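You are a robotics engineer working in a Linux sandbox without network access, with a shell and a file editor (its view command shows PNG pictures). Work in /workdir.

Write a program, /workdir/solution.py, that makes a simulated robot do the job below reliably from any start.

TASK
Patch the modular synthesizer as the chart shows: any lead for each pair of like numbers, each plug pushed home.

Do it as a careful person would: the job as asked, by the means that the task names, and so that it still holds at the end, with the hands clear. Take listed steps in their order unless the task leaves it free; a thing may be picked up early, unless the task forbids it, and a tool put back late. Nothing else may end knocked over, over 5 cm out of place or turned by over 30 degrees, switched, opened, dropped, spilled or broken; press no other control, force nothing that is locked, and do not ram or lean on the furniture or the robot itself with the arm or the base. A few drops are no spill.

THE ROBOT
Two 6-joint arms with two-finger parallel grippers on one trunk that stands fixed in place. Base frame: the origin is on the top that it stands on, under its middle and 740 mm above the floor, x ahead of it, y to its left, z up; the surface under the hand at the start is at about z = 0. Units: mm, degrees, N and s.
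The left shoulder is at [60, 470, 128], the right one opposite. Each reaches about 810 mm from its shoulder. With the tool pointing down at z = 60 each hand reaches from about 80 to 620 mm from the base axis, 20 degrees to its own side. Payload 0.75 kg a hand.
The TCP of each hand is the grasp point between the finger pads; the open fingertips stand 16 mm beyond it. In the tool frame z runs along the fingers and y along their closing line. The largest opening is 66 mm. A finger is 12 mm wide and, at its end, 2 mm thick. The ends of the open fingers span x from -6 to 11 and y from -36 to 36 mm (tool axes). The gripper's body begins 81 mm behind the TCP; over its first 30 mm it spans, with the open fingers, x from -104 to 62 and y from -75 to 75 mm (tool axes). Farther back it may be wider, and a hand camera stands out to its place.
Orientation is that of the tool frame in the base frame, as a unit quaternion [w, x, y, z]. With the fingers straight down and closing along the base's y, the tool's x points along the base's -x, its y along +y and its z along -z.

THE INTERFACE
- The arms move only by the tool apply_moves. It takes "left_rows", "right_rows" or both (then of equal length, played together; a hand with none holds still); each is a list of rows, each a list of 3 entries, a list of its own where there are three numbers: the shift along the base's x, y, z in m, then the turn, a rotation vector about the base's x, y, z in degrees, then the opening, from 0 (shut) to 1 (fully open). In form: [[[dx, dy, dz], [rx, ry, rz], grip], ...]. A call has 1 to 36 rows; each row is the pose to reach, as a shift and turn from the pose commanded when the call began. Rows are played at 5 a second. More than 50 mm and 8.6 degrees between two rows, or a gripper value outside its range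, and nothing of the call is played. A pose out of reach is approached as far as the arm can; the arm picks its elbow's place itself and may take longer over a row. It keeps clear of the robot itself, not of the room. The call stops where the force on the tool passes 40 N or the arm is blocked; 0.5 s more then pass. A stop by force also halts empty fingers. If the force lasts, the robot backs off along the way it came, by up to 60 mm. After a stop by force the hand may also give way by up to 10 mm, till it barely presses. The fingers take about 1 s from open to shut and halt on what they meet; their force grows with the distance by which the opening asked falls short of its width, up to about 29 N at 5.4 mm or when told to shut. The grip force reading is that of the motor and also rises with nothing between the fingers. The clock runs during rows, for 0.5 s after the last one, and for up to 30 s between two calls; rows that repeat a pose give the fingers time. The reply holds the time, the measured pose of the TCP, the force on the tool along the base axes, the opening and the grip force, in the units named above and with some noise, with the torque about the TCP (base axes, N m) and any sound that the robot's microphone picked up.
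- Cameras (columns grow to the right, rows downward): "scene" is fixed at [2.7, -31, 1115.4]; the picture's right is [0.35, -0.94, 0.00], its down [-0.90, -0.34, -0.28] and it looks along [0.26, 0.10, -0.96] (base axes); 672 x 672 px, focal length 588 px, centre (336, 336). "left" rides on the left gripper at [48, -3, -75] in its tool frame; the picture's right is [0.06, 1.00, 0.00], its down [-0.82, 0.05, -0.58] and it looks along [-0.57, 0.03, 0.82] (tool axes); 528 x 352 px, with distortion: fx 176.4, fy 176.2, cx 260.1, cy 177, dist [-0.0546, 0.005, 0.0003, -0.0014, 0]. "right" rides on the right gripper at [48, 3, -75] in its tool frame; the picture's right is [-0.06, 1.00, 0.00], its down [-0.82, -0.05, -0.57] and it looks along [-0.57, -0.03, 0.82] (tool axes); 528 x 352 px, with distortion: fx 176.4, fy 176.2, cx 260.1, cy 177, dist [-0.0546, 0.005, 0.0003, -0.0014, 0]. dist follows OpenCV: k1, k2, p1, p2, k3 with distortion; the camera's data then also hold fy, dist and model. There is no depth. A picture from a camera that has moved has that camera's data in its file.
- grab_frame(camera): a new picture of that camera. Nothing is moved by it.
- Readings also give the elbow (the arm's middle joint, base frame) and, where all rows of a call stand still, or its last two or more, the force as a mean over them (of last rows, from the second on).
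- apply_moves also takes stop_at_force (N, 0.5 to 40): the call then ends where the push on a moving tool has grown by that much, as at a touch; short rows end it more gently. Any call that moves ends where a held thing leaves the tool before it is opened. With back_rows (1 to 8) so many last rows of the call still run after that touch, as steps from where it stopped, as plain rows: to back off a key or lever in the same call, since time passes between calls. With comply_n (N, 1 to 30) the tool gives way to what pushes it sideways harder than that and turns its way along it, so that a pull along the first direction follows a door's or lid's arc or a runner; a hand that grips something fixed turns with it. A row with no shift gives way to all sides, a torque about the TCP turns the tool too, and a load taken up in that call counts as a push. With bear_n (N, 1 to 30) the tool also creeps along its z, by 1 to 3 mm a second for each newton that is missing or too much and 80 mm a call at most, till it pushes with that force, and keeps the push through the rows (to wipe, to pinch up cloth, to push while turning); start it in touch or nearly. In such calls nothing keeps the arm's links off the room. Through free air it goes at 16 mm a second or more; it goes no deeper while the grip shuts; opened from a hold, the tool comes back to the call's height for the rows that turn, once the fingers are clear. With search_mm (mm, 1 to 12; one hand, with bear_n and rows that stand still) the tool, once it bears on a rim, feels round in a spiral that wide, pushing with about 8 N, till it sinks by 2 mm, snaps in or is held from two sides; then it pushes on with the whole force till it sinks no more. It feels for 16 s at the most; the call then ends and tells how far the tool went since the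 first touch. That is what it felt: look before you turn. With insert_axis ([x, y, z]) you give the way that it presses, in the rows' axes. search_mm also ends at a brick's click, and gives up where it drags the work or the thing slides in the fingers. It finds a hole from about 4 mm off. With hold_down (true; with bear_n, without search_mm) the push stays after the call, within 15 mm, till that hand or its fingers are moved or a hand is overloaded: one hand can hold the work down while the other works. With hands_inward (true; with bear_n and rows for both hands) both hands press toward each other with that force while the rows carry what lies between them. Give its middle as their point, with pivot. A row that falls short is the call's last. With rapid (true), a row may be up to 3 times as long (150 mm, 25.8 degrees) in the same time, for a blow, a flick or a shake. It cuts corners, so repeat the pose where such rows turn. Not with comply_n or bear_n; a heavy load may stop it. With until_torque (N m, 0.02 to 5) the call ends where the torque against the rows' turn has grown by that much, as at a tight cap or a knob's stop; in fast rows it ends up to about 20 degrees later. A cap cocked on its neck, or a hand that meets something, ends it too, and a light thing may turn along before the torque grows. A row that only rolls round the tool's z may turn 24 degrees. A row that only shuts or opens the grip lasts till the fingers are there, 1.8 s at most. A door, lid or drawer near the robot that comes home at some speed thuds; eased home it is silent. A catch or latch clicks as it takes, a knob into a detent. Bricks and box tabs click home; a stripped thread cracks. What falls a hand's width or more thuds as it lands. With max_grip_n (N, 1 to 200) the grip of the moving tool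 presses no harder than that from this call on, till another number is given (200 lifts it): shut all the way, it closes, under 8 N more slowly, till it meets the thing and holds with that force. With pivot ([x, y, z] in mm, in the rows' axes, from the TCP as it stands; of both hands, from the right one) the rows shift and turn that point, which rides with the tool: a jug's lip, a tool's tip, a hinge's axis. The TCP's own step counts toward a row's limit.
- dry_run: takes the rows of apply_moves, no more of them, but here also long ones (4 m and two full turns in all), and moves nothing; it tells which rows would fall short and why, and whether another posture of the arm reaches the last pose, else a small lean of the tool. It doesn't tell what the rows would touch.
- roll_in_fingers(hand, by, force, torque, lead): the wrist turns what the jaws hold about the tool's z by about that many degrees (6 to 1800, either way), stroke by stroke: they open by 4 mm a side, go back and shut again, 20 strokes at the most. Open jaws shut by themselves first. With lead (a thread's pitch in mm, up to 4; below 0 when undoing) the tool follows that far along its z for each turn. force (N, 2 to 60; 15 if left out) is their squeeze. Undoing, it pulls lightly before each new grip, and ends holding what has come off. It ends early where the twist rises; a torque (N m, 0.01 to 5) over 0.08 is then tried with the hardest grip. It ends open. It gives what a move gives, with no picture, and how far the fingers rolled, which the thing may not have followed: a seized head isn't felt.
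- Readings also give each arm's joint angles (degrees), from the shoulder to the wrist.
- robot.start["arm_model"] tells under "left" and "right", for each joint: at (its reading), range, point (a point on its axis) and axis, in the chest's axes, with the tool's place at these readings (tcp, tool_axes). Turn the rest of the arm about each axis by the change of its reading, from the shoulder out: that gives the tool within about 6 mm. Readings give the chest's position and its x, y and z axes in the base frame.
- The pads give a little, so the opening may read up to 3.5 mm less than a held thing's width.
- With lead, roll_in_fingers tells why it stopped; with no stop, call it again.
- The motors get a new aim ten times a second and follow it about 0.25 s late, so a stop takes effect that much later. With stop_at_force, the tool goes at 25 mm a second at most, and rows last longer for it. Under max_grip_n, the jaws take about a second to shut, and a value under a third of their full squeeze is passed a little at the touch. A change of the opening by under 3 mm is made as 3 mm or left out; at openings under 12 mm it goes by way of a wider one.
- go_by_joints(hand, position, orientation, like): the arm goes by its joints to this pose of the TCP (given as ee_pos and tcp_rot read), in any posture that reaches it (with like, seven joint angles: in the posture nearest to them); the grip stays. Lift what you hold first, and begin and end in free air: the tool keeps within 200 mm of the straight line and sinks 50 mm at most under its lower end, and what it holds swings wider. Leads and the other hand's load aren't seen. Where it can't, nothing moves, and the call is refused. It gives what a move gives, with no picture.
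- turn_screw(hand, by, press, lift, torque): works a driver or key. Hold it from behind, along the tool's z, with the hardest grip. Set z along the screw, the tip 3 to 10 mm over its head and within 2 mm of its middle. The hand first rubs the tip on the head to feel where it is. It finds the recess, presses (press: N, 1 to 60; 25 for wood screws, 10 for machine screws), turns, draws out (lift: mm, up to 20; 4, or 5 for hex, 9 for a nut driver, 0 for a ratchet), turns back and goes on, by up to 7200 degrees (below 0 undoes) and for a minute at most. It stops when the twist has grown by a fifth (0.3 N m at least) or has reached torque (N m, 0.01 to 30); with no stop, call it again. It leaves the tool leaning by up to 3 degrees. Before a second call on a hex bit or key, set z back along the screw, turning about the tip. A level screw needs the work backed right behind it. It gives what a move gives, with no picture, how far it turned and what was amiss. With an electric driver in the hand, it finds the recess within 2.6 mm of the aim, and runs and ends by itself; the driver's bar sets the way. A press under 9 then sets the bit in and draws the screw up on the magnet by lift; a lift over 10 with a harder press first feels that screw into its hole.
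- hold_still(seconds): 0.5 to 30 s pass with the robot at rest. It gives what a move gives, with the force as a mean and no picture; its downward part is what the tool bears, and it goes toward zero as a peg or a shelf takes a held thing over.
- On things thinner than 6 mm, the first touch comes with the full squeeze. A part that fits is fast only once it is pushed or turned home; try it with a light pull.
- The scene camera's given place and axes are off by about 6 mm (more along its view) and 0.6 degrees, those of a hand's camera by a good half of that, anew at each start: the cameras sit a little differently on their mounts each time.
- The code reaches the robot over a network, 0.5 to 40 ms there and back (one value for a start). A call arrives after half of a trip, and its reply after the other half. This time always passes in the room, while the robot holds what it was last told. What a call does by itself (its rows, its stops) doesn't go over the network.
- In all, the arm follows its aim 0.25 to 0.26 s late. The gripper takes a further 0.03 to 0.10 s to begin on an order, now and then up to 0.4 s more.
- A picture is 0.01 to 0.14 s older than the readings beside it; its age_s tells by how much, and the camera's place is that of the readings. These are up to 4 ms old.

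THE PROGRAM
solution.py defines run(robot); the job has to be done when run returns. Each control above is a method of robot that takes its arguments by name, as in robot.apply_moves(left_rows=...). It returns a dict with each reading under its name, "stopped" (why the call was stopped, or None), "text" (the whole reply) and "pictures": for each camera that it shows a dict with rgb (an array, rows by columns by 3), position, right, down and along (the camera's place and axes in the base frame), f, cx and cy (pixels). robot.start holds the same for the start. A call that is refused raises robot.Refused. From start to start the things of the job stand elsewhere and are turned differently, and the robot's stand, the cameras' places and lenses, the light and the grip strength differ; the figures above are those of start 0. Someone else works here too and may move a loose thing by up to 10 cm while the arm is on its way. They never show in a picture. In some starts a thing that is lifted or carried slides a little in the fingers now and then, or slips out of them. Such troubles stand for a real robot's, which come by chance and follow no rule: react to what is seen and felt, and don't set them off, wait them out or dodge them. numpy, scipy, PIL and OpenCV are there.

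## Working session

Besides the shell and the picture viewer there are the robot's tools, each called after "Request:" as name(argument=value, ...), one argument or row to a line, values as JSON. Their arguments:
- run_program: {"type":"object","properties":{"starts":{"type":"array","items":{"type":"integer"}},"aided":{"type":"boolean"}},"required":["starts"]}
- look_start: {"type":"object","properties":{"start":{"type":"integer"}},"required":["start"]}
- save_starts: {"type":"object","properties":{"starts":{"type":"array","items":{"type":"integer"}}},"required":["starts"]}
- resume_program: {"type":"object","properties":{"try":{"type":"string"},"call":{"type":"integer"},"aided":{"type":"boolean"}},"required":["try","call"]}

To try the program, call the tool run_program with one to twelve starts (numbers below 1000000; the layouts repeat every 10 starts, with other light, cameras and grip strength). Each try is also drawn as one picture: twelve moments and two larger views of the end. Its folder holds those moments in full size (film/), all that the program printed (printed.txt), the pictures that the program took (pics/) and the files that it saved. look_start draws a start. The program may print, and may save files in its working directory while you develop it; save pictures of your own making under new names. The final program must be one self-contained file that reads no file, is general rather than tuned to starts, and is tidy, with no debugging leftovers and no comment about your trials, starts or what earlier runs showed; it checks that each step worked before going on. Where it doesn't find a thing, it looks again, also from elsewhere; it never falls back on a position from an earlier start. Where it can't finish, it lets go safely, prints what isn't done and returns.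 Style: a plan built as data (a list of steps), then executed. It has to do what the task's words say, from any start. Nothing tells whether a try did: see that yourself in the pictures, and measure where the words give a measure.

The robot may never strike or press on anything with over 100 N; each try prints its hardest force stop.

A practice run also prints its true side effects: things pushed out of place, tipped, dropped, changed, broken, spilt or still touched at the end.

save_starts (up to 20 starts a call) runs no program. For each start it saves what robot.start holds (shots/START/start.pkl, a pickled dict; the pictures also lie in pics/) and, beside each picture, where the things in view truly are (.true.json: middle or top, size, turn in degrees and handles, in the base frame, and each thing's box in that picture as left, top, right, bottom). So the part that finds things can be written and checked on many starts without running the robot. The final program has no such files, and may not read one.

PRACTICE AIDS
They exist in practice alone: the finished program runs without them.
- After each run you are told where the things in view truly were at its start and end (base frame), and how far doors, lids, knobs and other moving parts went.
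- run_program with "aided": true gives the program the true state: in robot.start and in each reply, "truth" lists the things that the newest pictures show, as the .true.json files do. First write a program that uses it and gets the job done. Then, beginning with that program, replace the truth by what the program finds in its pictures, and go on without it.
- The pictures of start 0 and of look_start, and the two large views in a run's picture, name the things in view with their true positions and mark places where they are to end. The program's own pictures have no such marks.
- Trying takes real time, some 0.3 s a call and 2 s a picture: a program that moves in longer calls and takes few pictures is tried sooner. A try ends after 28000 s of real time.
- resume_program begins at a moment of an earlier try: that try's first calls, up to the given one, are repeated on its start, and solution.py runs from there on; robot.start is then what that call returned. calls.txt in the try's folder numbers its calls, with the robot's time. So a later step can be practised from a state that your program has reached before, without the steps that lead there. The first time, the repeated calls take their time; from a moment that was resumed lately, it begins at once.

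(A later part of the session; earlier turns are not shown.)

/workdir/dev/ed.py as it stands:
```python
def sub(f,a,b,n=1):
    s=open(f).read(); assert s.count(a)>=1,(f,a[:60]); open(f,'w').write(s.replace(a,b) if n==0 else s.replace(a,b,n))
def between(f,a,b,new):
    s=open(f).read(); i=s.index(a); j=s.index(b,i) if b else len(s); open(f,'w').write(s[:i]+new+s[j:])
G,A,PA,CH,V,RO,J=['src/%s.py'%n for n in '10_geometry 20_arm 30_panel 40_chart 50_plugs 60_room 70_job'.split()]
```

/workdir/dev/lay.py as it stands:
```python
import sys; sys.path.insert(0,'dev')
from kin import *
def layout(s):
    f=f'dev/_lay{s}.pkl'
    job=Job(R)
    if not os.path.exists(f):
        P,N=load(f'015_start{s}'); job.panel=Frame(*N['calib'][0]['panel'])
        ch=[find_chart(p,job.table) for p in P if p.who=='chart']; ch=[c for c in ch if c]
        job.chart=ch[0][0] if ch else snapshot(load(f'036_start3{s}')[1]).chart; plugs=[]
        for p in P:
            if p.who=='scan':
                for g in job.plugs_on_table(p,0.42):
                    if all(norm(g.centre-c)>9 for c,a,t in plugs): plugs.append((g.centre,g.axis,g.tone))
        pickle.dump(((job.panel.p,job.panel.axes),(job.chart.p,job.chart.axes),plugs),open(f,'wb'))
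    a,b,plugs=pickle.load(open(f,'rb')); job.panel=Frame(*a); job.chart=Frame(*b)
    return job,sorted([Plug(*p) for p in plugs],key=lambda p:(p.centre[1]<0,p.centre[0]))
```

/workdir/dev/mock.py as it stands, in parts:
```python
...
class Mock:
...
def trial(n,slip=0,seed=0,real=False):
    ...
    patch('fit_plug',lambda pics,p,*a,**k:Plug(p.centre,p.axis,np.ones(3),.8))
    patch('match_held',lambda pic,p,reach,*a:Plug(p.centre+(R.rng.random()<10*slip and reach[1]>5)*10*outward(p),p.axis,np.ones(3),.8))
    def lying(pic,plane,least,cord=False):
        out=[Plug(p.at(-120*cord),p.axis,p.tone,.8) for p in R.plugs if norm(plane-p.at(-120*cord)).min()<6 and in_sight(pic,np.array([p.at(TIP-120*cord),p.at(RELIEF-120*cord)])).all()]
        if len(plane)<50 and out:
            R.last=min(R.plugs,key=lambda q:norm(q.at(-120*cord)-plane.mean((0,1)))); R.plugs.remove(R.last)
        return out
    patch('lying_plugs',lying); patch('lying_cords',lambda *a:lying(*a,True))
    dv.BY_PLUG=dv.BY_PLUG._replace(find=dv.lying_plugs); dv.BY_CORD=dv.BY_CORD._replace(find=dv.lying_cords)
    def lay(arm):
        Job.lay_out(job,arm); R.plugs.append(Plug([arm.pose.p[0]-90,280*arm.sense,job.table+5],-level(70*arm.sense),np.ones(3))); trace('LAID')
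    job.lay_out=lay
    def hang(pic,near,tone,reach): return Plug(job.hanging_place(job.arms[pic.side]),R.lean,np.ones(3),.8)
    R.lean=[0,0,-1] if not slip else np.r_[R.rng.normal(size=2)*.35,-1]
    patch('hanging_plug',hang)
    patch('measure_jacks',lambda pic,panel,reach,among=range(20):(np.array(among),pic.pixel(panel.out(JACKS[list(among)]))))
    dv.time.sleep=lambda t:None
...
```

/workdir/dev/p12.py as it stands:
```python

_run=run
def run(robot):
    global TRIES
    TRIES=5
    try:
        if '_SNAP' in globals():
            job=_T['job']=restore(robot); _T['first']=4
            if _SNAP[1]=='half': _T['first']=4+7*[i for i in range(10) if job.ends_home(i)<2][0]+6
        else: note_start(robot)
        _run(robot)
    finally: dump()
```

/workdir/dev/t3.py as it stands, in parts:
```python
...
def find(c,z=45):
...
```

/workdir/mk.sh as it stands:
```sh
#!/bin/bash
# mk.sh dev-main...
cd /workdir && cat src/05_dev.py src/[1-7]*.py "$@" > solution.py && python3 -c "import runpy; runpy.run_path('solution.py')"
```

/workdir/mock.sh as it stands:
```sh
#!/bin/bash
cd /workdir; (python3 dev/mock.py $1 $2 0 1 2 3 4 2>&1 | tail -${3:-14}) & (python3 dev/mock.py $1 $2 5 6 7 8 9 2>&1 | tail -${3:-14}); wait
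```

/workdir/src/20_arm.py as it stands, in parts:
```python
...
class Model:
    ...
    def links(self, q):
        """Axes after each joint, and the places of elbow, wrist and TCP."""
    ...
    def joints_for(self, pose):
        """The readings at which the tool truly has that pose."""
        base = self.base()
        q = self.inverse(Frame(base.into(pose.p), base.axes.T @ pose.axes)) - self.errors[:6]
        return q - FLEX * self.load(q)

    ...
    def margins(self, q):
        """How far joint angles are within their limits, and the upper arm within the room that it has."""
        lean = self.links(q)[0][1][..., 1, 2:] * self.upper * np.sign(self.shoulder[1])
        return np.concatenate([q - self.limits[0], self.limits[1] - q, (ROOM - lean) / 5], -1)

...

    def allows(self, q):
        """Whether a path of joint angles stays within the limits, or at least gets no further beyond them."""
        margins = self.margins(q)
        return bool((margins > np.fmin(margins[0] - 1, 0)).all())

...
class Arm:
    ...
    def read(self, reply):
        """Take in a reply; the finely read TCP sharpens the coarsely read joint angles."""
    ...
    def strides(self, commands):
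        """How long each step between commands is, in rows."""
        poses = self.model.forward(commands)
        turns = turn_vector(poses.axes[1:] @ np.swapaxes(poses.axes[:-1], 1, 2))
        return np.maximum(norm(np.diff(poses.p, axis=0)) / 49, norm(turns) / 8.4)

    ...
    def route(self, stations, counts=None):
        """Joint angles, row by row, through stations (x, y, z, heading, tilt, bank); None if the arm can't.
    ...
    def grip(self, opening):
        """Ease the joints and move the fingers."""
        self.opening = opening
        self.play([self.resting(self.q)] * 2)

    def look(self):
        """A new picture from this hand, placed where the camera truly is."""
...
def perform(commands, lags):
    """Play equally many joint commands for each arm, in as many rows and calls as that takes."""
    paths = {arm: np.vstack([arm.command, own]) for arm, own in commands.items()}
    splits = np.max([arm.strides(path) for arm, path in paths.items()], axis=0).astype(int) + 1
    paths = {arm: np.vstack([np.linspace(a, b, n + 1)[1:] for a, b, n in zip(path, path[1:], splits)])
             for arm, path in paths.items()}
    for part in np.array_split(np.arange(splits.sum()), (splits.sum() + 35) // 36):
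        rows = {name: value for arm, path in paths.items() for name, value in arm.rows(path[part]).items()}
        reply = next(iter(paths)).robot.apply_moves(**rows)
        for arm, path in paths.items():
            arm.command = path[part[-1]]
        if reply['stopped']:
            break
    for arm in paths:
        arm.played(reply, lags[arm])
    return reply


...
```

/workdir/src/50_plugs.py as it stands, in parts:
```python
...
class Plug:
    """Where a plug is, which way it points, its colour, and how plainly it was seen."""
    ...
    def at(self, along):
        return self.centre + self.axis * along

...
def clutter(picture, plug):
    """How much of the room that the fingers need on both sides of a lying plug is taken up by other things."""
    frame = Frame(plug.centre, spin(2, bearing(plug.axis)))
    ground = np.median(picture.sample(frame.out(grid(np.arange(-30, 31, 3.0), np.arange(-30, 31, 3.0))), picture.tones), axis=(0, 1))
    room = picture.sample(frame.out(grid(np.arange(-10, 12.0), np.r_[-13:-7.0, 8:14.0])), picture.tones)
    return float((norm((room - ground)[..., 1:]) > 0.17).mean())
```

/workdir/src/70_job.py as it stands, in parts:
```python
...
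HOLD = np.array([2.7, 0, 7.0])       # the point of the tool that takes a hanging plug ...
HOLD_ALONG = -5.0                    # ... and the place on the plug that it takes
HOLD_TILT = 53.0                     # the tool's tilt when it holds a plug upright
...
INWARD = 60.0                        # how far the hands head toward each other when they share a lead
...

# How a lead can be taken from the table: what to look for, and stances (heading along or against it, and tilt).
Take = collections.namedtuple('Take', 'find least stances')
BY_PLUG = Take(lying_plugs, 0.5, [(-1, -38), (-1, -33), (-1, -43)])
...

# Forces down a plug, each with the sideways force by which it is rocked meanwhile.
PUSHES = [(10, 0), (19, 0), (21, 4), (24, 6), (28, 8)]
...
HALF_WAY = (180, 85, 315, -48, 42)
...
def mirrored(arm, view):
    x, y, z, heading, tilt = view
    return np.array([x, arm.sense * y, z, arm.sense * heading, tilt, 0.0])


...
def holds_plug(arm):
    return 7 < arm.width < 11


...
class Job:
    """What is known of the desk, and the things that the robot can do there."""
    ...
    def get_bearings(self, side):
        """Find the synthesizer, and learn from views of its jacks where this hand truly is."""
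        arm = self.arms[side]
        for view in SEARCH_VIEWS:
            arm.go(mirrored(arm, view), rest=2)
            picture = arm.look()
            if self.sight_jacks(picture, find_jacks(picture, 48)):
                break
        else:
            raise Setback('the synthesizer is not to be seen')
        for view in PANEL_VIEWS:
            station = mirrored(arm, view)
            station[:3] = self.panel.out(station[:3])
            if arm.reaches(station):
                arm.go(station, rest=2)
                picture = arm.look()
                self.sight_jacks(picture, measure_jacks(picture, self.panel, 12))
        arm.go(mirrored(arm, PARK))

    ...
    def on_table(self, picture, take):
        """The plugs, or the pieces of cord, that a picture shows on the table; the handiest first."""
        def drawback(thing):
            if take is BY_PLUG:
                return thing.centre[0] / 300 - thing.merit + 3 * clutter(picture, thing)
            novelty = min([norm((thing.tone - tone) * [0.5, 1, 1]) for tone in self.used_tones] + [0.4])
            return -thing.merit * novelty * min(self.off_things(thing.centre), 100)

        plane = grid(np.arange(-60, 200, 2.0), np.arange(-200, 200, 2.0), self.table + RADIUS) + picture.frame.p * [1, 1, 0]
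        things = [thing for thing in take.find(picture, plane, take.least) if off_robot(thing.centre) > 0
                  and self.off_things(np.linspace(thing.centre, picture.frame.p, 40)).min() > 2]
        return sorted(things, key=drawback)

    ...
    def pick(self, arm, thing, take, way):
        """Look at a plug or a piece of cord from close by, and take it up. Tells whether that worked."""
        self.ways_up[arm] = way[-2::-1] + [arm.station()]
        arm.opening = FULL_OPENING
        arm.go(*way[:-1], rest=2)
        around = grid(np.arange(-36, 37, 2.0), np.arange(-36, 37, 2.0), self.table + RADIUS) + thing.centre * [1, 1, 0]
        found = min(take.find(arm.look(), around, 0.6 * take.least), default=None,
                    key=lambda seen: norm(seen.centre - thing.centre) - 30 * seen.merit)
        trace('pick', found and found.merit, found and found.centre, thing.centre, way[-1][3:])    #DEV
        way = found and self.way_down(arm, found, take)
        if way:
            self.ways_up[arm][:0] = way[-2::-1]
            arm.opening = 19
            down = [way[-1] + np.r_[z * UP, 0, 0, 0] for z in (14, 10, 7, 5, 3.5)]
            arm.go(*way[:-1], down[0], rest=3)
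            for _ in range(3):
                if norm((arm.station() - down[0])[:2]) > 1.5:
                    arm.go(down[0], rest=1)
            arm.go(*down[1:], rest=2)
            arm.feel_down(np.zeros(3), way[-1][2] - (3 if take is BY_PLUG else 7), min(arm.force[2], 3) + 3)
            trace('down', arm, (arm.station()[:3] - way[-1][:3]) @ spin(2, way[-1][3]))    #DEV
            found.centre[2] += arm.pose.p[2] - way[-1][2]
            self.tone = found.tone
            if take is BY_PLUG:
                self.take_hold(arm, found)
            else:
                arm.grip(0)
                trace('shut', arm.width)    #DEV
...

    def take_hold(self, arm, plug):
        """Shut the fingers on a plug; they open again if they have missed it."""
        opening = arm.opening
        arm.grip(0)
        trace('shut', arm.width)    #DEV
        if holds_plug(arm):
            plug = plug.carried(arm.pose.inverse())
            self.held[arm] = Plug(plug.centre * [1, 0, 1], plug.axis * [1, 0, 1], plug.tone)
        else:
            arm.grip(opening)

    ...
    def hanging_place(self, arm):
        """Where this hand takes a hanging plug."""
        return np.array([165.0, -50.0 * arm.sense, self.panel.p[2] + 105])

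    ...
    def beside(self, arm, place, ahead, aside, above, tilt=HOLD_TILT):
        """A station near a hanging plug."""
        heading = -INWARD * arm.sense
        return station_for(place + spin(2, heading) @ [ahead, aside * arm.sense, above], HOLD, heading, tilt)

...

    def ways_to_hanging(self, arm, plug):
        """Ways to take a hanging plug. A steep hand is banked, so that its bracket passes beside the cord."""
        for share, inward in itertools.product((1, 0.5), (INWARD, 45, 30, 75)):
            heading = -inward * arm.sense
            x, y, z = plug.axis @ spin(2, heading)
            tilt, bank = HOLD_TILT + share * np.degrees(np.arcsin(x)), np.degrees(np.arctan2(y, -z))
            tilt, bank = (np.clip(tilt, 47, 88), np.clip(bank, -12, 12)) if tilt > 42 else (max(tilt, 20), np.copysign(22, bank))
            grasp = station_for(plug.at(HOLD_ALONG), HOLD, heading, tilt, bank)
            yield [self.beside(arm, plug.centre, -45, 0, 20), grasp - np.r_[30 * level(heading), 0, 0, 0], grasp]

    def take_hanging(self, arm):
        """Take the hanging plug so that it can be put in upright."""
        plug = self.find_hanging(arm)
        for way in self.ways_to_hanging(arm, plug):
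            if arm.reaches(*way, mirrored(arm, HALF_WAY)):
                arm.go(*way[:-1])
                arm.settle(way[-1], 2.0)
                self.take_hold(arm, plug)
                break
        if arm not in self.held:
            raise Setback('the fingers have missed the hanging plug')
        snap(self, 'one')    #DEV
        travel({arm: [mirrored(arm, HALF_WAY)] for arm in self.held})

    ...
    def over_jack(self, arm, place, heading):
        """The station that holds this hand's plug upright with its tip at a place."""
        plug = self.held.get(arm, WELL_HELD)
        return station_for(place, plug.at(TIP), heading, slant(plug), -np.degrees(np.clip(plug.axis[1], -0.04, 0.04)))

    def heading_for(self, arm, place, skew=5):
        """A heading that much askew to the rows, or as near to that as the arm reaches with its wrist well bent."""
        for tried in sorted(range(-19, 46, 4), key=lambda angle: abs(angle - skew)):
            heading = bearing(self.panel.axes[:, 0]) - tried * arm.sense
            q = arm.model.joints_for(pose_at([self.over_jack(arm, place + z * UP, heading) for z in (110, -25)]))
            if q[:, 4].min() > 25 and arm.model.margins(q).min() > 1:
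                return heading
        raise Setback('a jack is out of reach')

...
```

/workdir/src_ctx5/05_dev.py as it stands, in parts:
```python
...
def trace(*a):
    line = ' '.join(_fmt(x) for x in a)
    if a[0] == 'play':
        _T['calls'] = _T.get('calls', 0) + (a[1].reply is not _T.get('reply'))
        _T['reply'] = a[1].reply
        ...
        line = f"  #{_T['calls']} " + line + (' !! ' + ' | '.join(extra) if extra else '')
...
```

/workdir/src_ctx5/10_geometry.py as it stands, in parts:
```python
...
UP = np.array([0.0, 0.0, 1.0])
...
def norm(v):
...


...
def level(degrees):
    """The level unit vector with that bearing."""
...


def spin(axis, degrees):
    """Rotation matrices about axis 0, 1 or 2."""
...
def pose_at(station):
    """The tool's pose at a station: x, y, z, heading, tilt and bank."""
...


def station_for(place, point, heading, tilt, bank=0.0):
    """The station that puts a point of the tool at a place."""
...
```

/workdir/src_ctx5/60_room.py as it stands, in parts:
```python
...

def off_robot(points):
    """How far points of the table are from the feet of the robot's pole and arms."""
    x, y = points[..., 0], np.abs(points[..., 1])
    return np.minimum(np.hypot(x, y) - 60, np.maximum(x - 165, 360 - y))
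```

View /workdir/v/m.png

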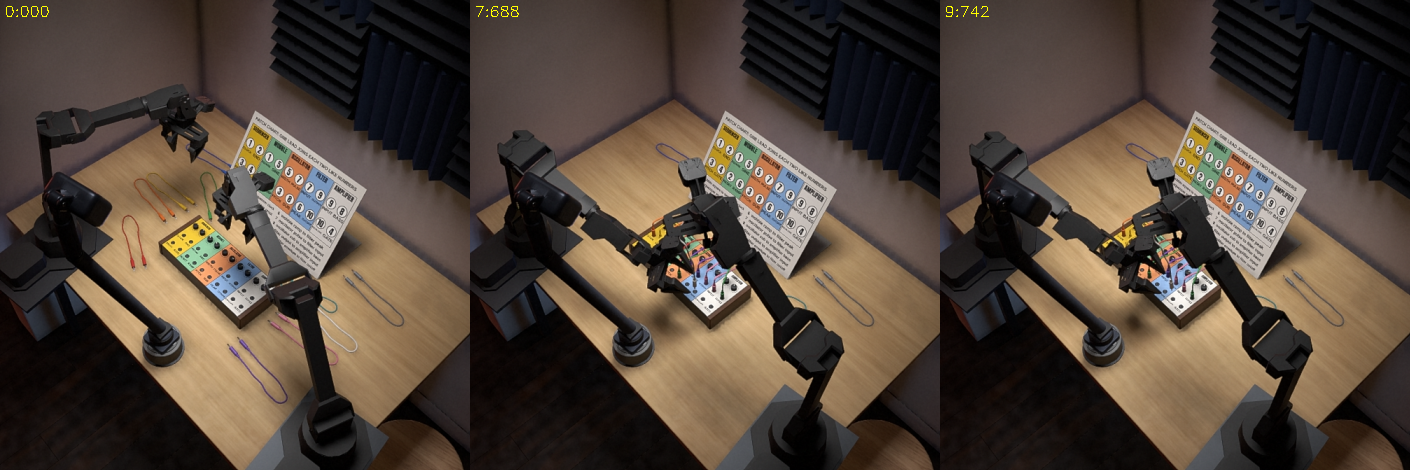

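```bash
cd /workdir && cp -r src src_ctx7a && cat > /tmp/e.py <<'EOF'
exec(open('dev/ed.py').read())
between(J,"# How a lead can be taken from the table","# Forces down a plug",'''# How a lead can be taken from the table: what to look for, how plainly it must show, how cluttered its sides may be,
# and stances (heading along or against it, and tilt).
Take = collections.namedtuple('Take', 'find least clutter stances')
BY_CLEAR_PLUG = Take(lying_plugs, 0.5, 0.08, [(-1, -38), (-1, -33), (-1, -43)])
BY_ANY_PLUG = BY_CLEAR_PLUG._replace(clutter=1)
BY_CORD = Take(lying_cords, 0.25, 1, [(way, tilt) for tilt in (0, 15, -15) for way in (1, -1)])

''')
sub(J,"""            if take is BY_PLUG:
                return thing.centre[0]""","""            if take is not BY_CORD:
                return thing.centre[0]""")
sub(J,"if off_robot(thing.centre) > 0","if on_open_table(thing.centre)")
sub(J,"""        found = min(take.find(arm.look(), around, 0.6 * take.least), default=None,
                    key=lambda seen: norm(seen.centre - thing.centre) - 30 * seen.merit)
""","""        picture = arm.look()
        found = min((seen for seen in take.find(picture, around, 0.6 * take.least) if clutter(picture, seen) <= take.clutter),
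                    key=lambda seen: norm(seen.centre - thing.centre) - 30 * seen.merit, default=None)
""")
sub(J,"(3 if take is BY_PLUG else 7)","(7 if take is BY_CORD else 3)")
sub(J,"""            if take is BY_PLUG:
                self.take_hold(arm, found)
            else:
                arm.grip(0)
                trace('shut', arm.width)    #DEV
""","""            if take is BY_CORD:
                arm.grip(0)
                trace('shut', arm.width)    #DEV
            else:
                self.take_hold(arm, found, widest=9.9)
""")
sub(J,'''    def take_hold(self, arm, plug):
        """Shut the fingers on a plug; they open again if they have missed it."""''','''    def take_hold(self, arm, plug, widest=np.inf):
        """Shut the fingers on a plug; they open again if they have missed it, or pinched a cord along with it."""''')
sub(J,"""        if holds_plug(arm):
            plug = plug.carried""","""        if holds_plug(arm) and arm.width < widest:
            plug = plug.carried""")
between(J,"    def ways_to_hanging","    def take_hanging",'''    def ways_to_hanging(self, arm, plug):
        """Ways to take a hanging plug. The hand is banked, so that its bracket passes beside the cord."""
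        for share, side, inward in itertools.product((1, 0.5), (1, -1), (INWARD, 45, 30, 75)):
            heading = -inward * arm.sense
            x, y, _ = plug.axis @ spin(2, heading)
            tilt = np.clip(HOLD_TILT + share * np.degrees(np.arcsin(x)), 20, 88)
            grasp = station_for(plug.at(HOLD_ALONG), HOLD, heading, tilt, side * np.copysign(20, y))
            yield [self.beside(arm, plug.centre, -55, 0, 20), grasp - np.r_[35 * level(heading), 0, 0, 0], grasp]

''')
sub(J,'''        """A heading that much askew to the rows, or as near to that as the arm reaches with its wrist well bent."""''',
'''        """A heading that much askew to the rows, or the nearest with the wrist well bent and off the robot's pole."""''')
sub(J,"""            if q[:, 4].min() > 25 and arm.model.margins(q).min() > 1:""","""            _, _, wrist, _ = arm.model.links(q[-1])
            if q[:, 4].min() > 25 and arm.model.margins(q).min() > 1 and norm(wrist[:2]) > 38:""")
between(RO,"def off_robot",None,'''def on_open_table(place):
    """Whether a place is well away from the walls, and off the feet of the robot's pole and arms."""
    x, y = place[0], abs(place[1])
    return x < 650 and y < 440 and np.hypot(x, y) > 60 and (x > 165 or y < 360)
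''')
sub('dev/mock.py',"dv.BY_PLUG=dv.BY_PLUG._replace(find=dv.lying_plugs);","dv.BY_CLEAR_PLUG=dv.BY_CLEAR_PLUG._replace(find=dv.lying_plugs); dv.BY_ANY_PLUG=dv.BY_ANY_PLUG._replace(find=dv.lying_plugs); dv.clutter=lambda *a:0;")
EOF
python3 /tmp/e.py; grep -n 'BY_PLUG\|off_robot' src/*.py; ./mock.sh 0.015 200 | grep -v 'Not done' | cut -c1-200
```

```text
src/70_job.py:278:            if self.held or self.search(BY_PLUG):
                           ~~~~~^^^^^^^^^^^^^^^^^^^^^^^^^^^^^^^^^^^^^^^^^^^^^^^^^^^^^^^^^^^^^^^^^^^^^^
  File "/workdir/dev/mock.py", line 75, in trial
    job.park(); dv._T.update(first=4,job=job); dv.run(R)
                                               ~~~~~~^^^
  File "src/70_job.py", line 688, in run
    execute(job, make_plan())
    ~~~~~~~^^^^^^^^^^^^^^^^^^
  File "src/70_job.py", line 673, in execute
    step.action(job, step.subject)
    ~~~~~~~~~~~^^^^^^^^^^^^^^^^^^^
  File "src/70_job.py", line 278, in take_lead
    if self.held or self.search(BY_PLUG):
                                ^^^^^^^
NameError: name 'BY_PLUG' is not defined. Did you mean: 'ON_PLUG'?
                           ~~~~~^^^^^^^^^^^^^^^^^^^^^^^^^^^^^^^^^^^^^^^^^^^^^^^^^^^^^^^^^^^^^^^^^^^^^^
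  File "/workdir/dev/mock.py", line 75, in trial
    job.park(); dv._T.update(first=4,job=job); dv.run(R)
                                               ~~~~~~^^^
  File "src/70_job.py", line 688, in run
    execute(job, make_plan())
    ~~~~~~~^^^^^^^^^^^^^^^^^^
  File "src/70_job.py", line 673, in execute
    step.action(job, step.subject)
    ~~~~~~~~~~~^^^^^^^^^^^^^^^^^^^
  File "src/70_job.py", line 278, in take_lead
    if self.held or self.search(BY_PLUG):
                                ^^^^^^^
NameError: name 'BY_PLUG' is not defined. Did you mean: 'ON_PLUG'?
```

```bash
cd /workdir && sed -i 's/if self.held or self.search(BY_PLUG):/if self.held or self.search(BY_CLEAR_PLUG) or self.search(BY_ANY_PLUG):/' src/70_job.py; ./mock.sh 0.015 200 | grep -v 'Not done' | cut -c1-200; ./mk.sh dev/p12.py
```

```text
  File "src/70_job.py", line 387, in take_other_end
    self.take_hanging(second)
    ~~~~~~~~~~~~~~~~~^^^^^^^^
  File "src/70_job.py", line 373, in take_hanging
    travel({arm: [mirrored(arm, HALF_WAY)] for arm in self.held})
    ~~~~~~^^^^^^^^^^^^^^^^^^^^^^^^^^^^^^^^^^^^^^^^^^^^^^^^^^^^^^^
  File "src/20_arm.py", line 321, in travel
    reply = perform(commands, lags)
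  File "src/20_arm.py", line 298, in perform
    reply = next(iter(paths)).robot.apply_moves(**rows)
  File "/workdir/dev/mock.py", line 24, in apply_moves
    assert norm(new.p-s.c[k].p)<=50 and norm(turn_vector(new.axes@s.c[k].axes.T))<=8.6
           ^^^^^^^^^^^^^^^^^^^^^^^^^^^^^^^^^^^^^^^^^^^^^^^^^^^^^^^^^^^^^^^^^^^^^^^^^^^
AssertionError
5 205 seated 4 t 991 slips 5 laid 1 room 34.0 take_lead/search/pick/feel_down/lower/nudge/play gap 51.0 check_panel/travel
    SETBACKcheck_holds2aplugsitsbadlyinthefingers
    SETBACKcheck_holds2aplugsitsbadlyinthefingers
Giving up: no free lead is to be had.
6 206 seated 18 t 1919 slips 5 laid 0 room 31.0 take_lead/search/pick/feel_down/lower/nudge/play gap 46.0 check_panel/travel
    SETBACKtake_lead9nofreeleadistobehad
    SETBACKtake_lead9nofreeleadistobehad
7 207 seated 20 t 1005 slips 10 laid 0 room 30.0 take_lead/search/pick/feel_down/lower/nudge/play gap 43.0 plug_first/plug_in/go/travel
    SETBACKtake_lead0anarmwasheldup
8 208 seated 20 t 911 slips 3 laid 0 room 6.0 take_lead/search/pick/feel_down/lower/nudge/play gap 50.0 check_panel/travel
9 209 seated 20 t 981 slips 5 laid 0 room 47.0 take_lead/search/pick/feel_down/lower/nudge/play gap 50.0 check_panel/travel
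```

```bash
cd /workdir && cat > dev/t56.py <<'EOF'
import sys; sys.path.insert(0,'dev')
from mock import *
for seed in range(4):
    J,_=layout(0); R=Mock(0,0,seed); job=Job(R); job.panel=J.panel
    a=job.arms['left']; a.model.errors[:6]=R.rng.normal(size=6)*[1.5,.5,.5,3,2.5,2.5]
    place=job.hanging_place(a)+R.rng.normal(size=3)*10
    for lean in (-30,-20,-10,0,10,20,30):
        p=Plug(place,spin(2,-60)@[np.tan(np.radians(lean)),.01,-1]); out=''
        for i,way in enumerate(job.ways_to_hanging(a,p)):
            q=a.route([job.beside(a,place,-46,70,80),*way,mirrored(a,HALF_WAY)])
            out+=(' | ' if i%4==0 else ' ')+('--' if q is None else '%2d'%a.model.joints_for(pose_at(way[-1]))[4])
        print(seed,'%3d'%lean,out)
EOF
python3 dev/t56.py
```

```text
0 -30  | 72 82 90 59 | 52 46 44 61 | 54 67 79 -- | 29 29 38 40
0 -20  | 59 71 83 -- | 37 34 39 47 | 48 63 77 -- | 22 25 38 34
0 -10  | 48 63 77 -- | 22 25 38 34 | 43 59 74 -- | 14 23 39 27
0   0  | 40 56 72 22 | -- 23 41 -- | 40 56 72 22 | -- 23 41 --
0  10  | 37 31 47 19 | 14 53 70 -- | 37 26 44 19 | -- 54 71 --
0  20  | 40 42 55 28 | -- 55 69 -- | 37 31 47 19 | 15 53 70 --
0  30  | 50 55 64 42 | -- 59 71 -- | 38 36 51 23 | 23 54 69 --
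1 -30  | 72 81 90 56 | 50 44 43 60 | 53 66 79 34 | 27 28 38 40
1 -20  | 59 71 82 41 | 35 33 39 46 | 48 62 76 -- | 20 25 38 33
1 -10  | 48 62 76 -- | 20 25 38 33 | 43 59 74 -- | 12 23 39 27
1   0  | 39 56 72 22 | -- 23 40 -- | 39 56 72 22 | -- 23 40 --
1  10  | 35 29 46 17 | 12 52 69 -- | 37 25 43 18 | -- 54 70 --
1  20  | 38 40 54 24 | 27 53 68 -- | 35 29 46 17 | 12 53 69 --
1  30  | 46 52 62 37 | -- 57 69 -- | 36 34 50 20 | 19 52 68 --
2 -30  | 69 79 87 53 | 47 42 41 58 | 50 64 76 31 | 25 26 35 37
2 -20  | 56 68 80 39 | 32 30 36 44 | 45 59 74 -- | 17 22 35 31
2 -10  | 45 59 73 -- | 17 22 35 31 | 40 56 71 -- | 10 20 36 25
2   0  | 37 53 69 19 | -- 20 38 -- | 37 53 69 19 | -- 20 38 --
2  10  | 33 27 44 15 |  9 50 66 -- | 34 23 40 16 | -- 51 67 --
2  20  | 36 38 51 22 | 25 50 65 -- | 33 27 44 15 |  9 50 66 --
2  30  | 44 50 60 35 | -- 55 67 -- | 34 32 47 17 | 17 50 66 --
3 -30  | 75 85 94 56 | 51 46 46 63 | 57 70 83 -- | 28 31 41 43
3 -20  | 63 75 86 42 | 36 35 42 50 | 52 66 80 -- | 21 28 42 37
3 -10  | 52 66 80 -- | 21 28 42 37 | 47 63 78 -- | 14 27 43 31
3   0  | 44 60 76 27 | 10 28 45 -- | 44 60 76 27 | 10 28 45 --
3  10  | 41 35 51 23 | 18 57 73 -- | 41 30 48 24 | 12 58 74 --
3  20  | 43 46 59 30 | 33 58 73 -- | 41 35 51 23 | 18 57 73 --
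3  30  | 52 58 67 43 | -- 62 74 -- | 41 40 54 26 | 25 57 73 --
```

```bash
cd /workdir && cat > /tmp/e.py <<'EOF'
exec(open('dev/ed.py').read())
sub(J,"for share, side, inward in itertools.product((1, 0.5), (1, -1), (INWARD, 45, 30, 75)):","for share, inward, side in itertools.product((1, 0.5), (INWARD, 45, 30, 75), (1, -1)):")
sub(J,"""            yield [self.beside(arm, plug.centre, -55, 0, 20), grasp""","""            if arm.model.is_easy(pose_at(grasp)):
                yield [self.beside(arm, plug.centre, -55, 0, 20), grasp""")
sub(J,'''or the nearest with the wrist well bent and off the robot's pole."""''','''or as near to that as the arm reaches with ease."""''')
between(J,"            q = arm.model.joints_for(pose_at([self.over_jack","                return heading","""            if arm.model.is_easy(pose_at([self.over_jack(arm, place + z * UP, heading) for z in (110, -25)])):
""")
sub(A,"    def allows(self, q):",'''    def is_easy(self, pose):
        """Whether the arm takes that pose with its wrist well bent, and off the pole at the robot's middle."""
        q = self.joints_for(pose)
        _, _, wrist, _ = self.links(q)
        return self.margins(q).min() > 1 and q[..., 4].min() > 25 and norm(wrist[..., :2]).min() > 38

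    def allows(self, q):''')
between(A,"    splits = np.max([arm.strides","        rows = {name","""    while (splits := np.max([arm.strides(path) for arm, path in paths.items()], axis=0).astype(int) + 1).max() > 1:
        paths = {arm: np.vstack([path[0]] + [np.linspace(a, b, n + 1)[1:] for a, b, n in zip(path, path[1:], splits)])
                 for arm, path in paths.items()}
    for part in np.array_split(1 + np.arange(len(splits)), (len(splits) + 35) // 36):
""")
EOF
python3 /tmp/e.py; ./mock.sh 0.015 200 | grep -v 'Not done' | cut -c1-200; ./mk.sh dev/p12.py
```

```text
0 200 seated 20 t 918 slips 2 laid 0 room 26.0 take_lead/search/pick/go/travel gap 43.0 plug_first/come_over/travel
1 201 seated 20 t 1133 slips 10 laid 0 room 25.0 take_lead/search/pick/feel_down/lower/nudge/play gap 48.0 plug_first/come_over/travel
2 202 seated 20 t 995 slips 6 laid 0 room 3.0 take_lead/search/pick/feel_down/lower/nudge/play gap 47.0 check_panel/travel
3 203 seated 20 t 1032 slips 7 laid 0 room 24.0 take_lead/search/pick/go/travel gap 38.0 plug_first/plug_in/go/travel
4 204 seated 20 t 956 slips 6 laid 0 room 31.0 take_lead/search/pick/feel_down/lower/nudge/play gap 51.0 check_panel/travel
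8 208 seated 0 t 975 slips 1 laid 1 room 12.0 take_lead/search/pick/feel_down/lower/nudge/play gap 67.0 check_holds/look_at_holds/travel
    SETBACKcheck_holds0aplugsitsbadlyinthefingers
    SETBACKcheck_holds0aplugsitsbadlyinthefingers
9 209 seated 20 t 981 slips 5 laid 0 room 47.0 take_lead/search/pick/feel_down/lower/nudge/play gap 50.0 check_panel/travel
```

```bash
cd /workdir && python3 dev/mock.py 0.015 200 8 | grep -v 'Not done'; grep -E '^(hangs|aside)|^shut' -B0 /tmp/mock.txt | head -6; grep -B3 '^shut' /tmp/mock.txt | sed -n 5,9p | cut -c1-120; python3 dev/mock.py 0.015 200 5 | grep -v 'Not done'; grep -E '^(hangs|aside)' /tmp/mock.txt | tail -3;
```

```text
Giving up: a plug sits badly in the fingers.
8 208 seated 0 t 975 slips 1 laid 1 room 12.0 take_lead/search/pick/feel_down/lower/nudge/play gap 67.0 check_holds/look_at_holds/travel
    SETBACKcheck_holds0aplugsitsbadlyinthefingers
    SETBACKcheck_holds0aplugsitsbadlyinthefingers
shut 9.00
--
hangs [0.0, -0.0, 0.0] [25.89, 27.84] 0.00 0.00 0.00 
--
shut 9.00
--
--
  #29 play right t=40.5 at [161.6, 41.9, 154.2, 60.0, 79.9, -20.0] F [0.0, 0.0, 0.0] w 66.0 [-0.19, 0.57, -0.44, -0.1, -
settle [0.0, -0.03, -0.1]
  #30 play right t=41.4 at [161.6, 41.9, 154.2, 60.0, 79.9, -20.0] F [0.0, 0.0, 0.0] w 9.0 [0.0, 0.0, 0.0, 0.0, 0.0, 0.0
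shut 9.00
Giving up: a plug sits badly in the fingers.
5 205 seated 0 t 826 slips 3 laid 1 room 53.0 take_lead/search/pick/go/travel gap 67.0 check_holds/look_at_holds/travel
    SETBACKcheck_holds0aplugsitsbadlyinthefingers
    SETBACKcheck_holds0aplugsitsbadlyinthefingers
aside right 0.80 [10.06, -2.53] 39.66 10.00
aside left 0.80 [10.01, -0.02] 60.03 10.00
hangs [-0.0, -0.0, 0.0] [12.83, 37.55] 0.00 0.00 0.00 
```

```bash
cd /workdir && cat > /tmp/e.py <<'EOF'
exec(open('dev/ed.py').read())
between(J,"        for share, inward, side in","                yield [self.beside",'''        for (share, askew), inward, bank in itertools.product(((1, 0.45), (0.5, 0.7)), (INWARD, 45, 30, 75), (20, -20)):
            heading = -inward * arm.sense
            x, y, z = plug.axis @ spin(2, heading) @ spin(0, bank)
            tilt = np.clip(HOLD_TILT + share * np.degrees(np.arctan2(x, -z)), 20, 88)
            grasp = station_for(plug.at(HOLD_ALONG), HOLD, heading, tilt, bank)
            if abs(y) < askew and arm.model.is_easy(pose_at(grasp)):
''')
EOF
python3 /tmp/e.py; ./mock.sh 0.015 200 30 | grep -v 'Not done' | cut -c1-200; ./mk.sh dev/p12.py
```

```text
0 200 seated 20 t 918 slips 2 laid 0 room 26.0 take_lead/search/pick/go/travel gap 38.0 plug_first/plug_in/go/travel
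1 201 seated 20 t 1139 slips 10 laid 0 room 25.0 take_lead/search/pick/feel_down/lower/nudge/play gap 43.0 plug_first/come_over/travel
2 202 seated 20 t 987 slips 6 laid 0 room 3.0 take_lead/search/pick/feel_down/lower/nudge/play gap 47.0 check_panel/travel
3 203 seated 20 t 1033 slips 7 laid 0 room 24.0 take_lead/search/pick/go/travel gap 38.0 plug_first/plug_in/go/travel
4 204 seated 20 t 957 slips 6 laid 0 room 31.0 take_lead/search/pick/feel_down/lower/nudge/play gap 51.0 check_panel/travel
Giving up: an arm was held up.
5 205 seated 4 t 983 slips 5 laid 1 room 34.0 take_lead/search/pick/feel_down/lower/nudge/play gap 51.0 check_panel/travel
    SETBACKcheck_holds2aplugsitsbadlyinthefingers
    SETBACKcheck_holds2aplugsitsbadlyinthefingers
Giving up: no free lead is to be had.
6 206 seated 18 t 1913 slips 5 laid 0 room 31.0 take_lead/search/pick/feel_down/lower/nudge/play gap 46.0 check_panel/travel
    SETBACKtake_lead9nofreeleadistobehad
    SETBACKtake_lead9nofreeleadistobehad
7 207 seated 20 t 1005 slips 10 laid 0 room 30.0 take_lead/search/pick/feel_down/lower/nudge/play gap 43.0 plug_first/plug_in/go/travel
    SETBACKtake_lead0anarmwasheldup
8 208 seated 20 t 914 slips 3 laid 0 room 6.0 take_lead/search/pick/feel_down/lower/nudge/play gap 50.0 check_panel/travel
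9 209 seated 20 t 981 slips 5 laid 0 room 47.0 take_lead/search/pick/feel_down/lower/nudge/play gap 50.0 check_panel/travel
```

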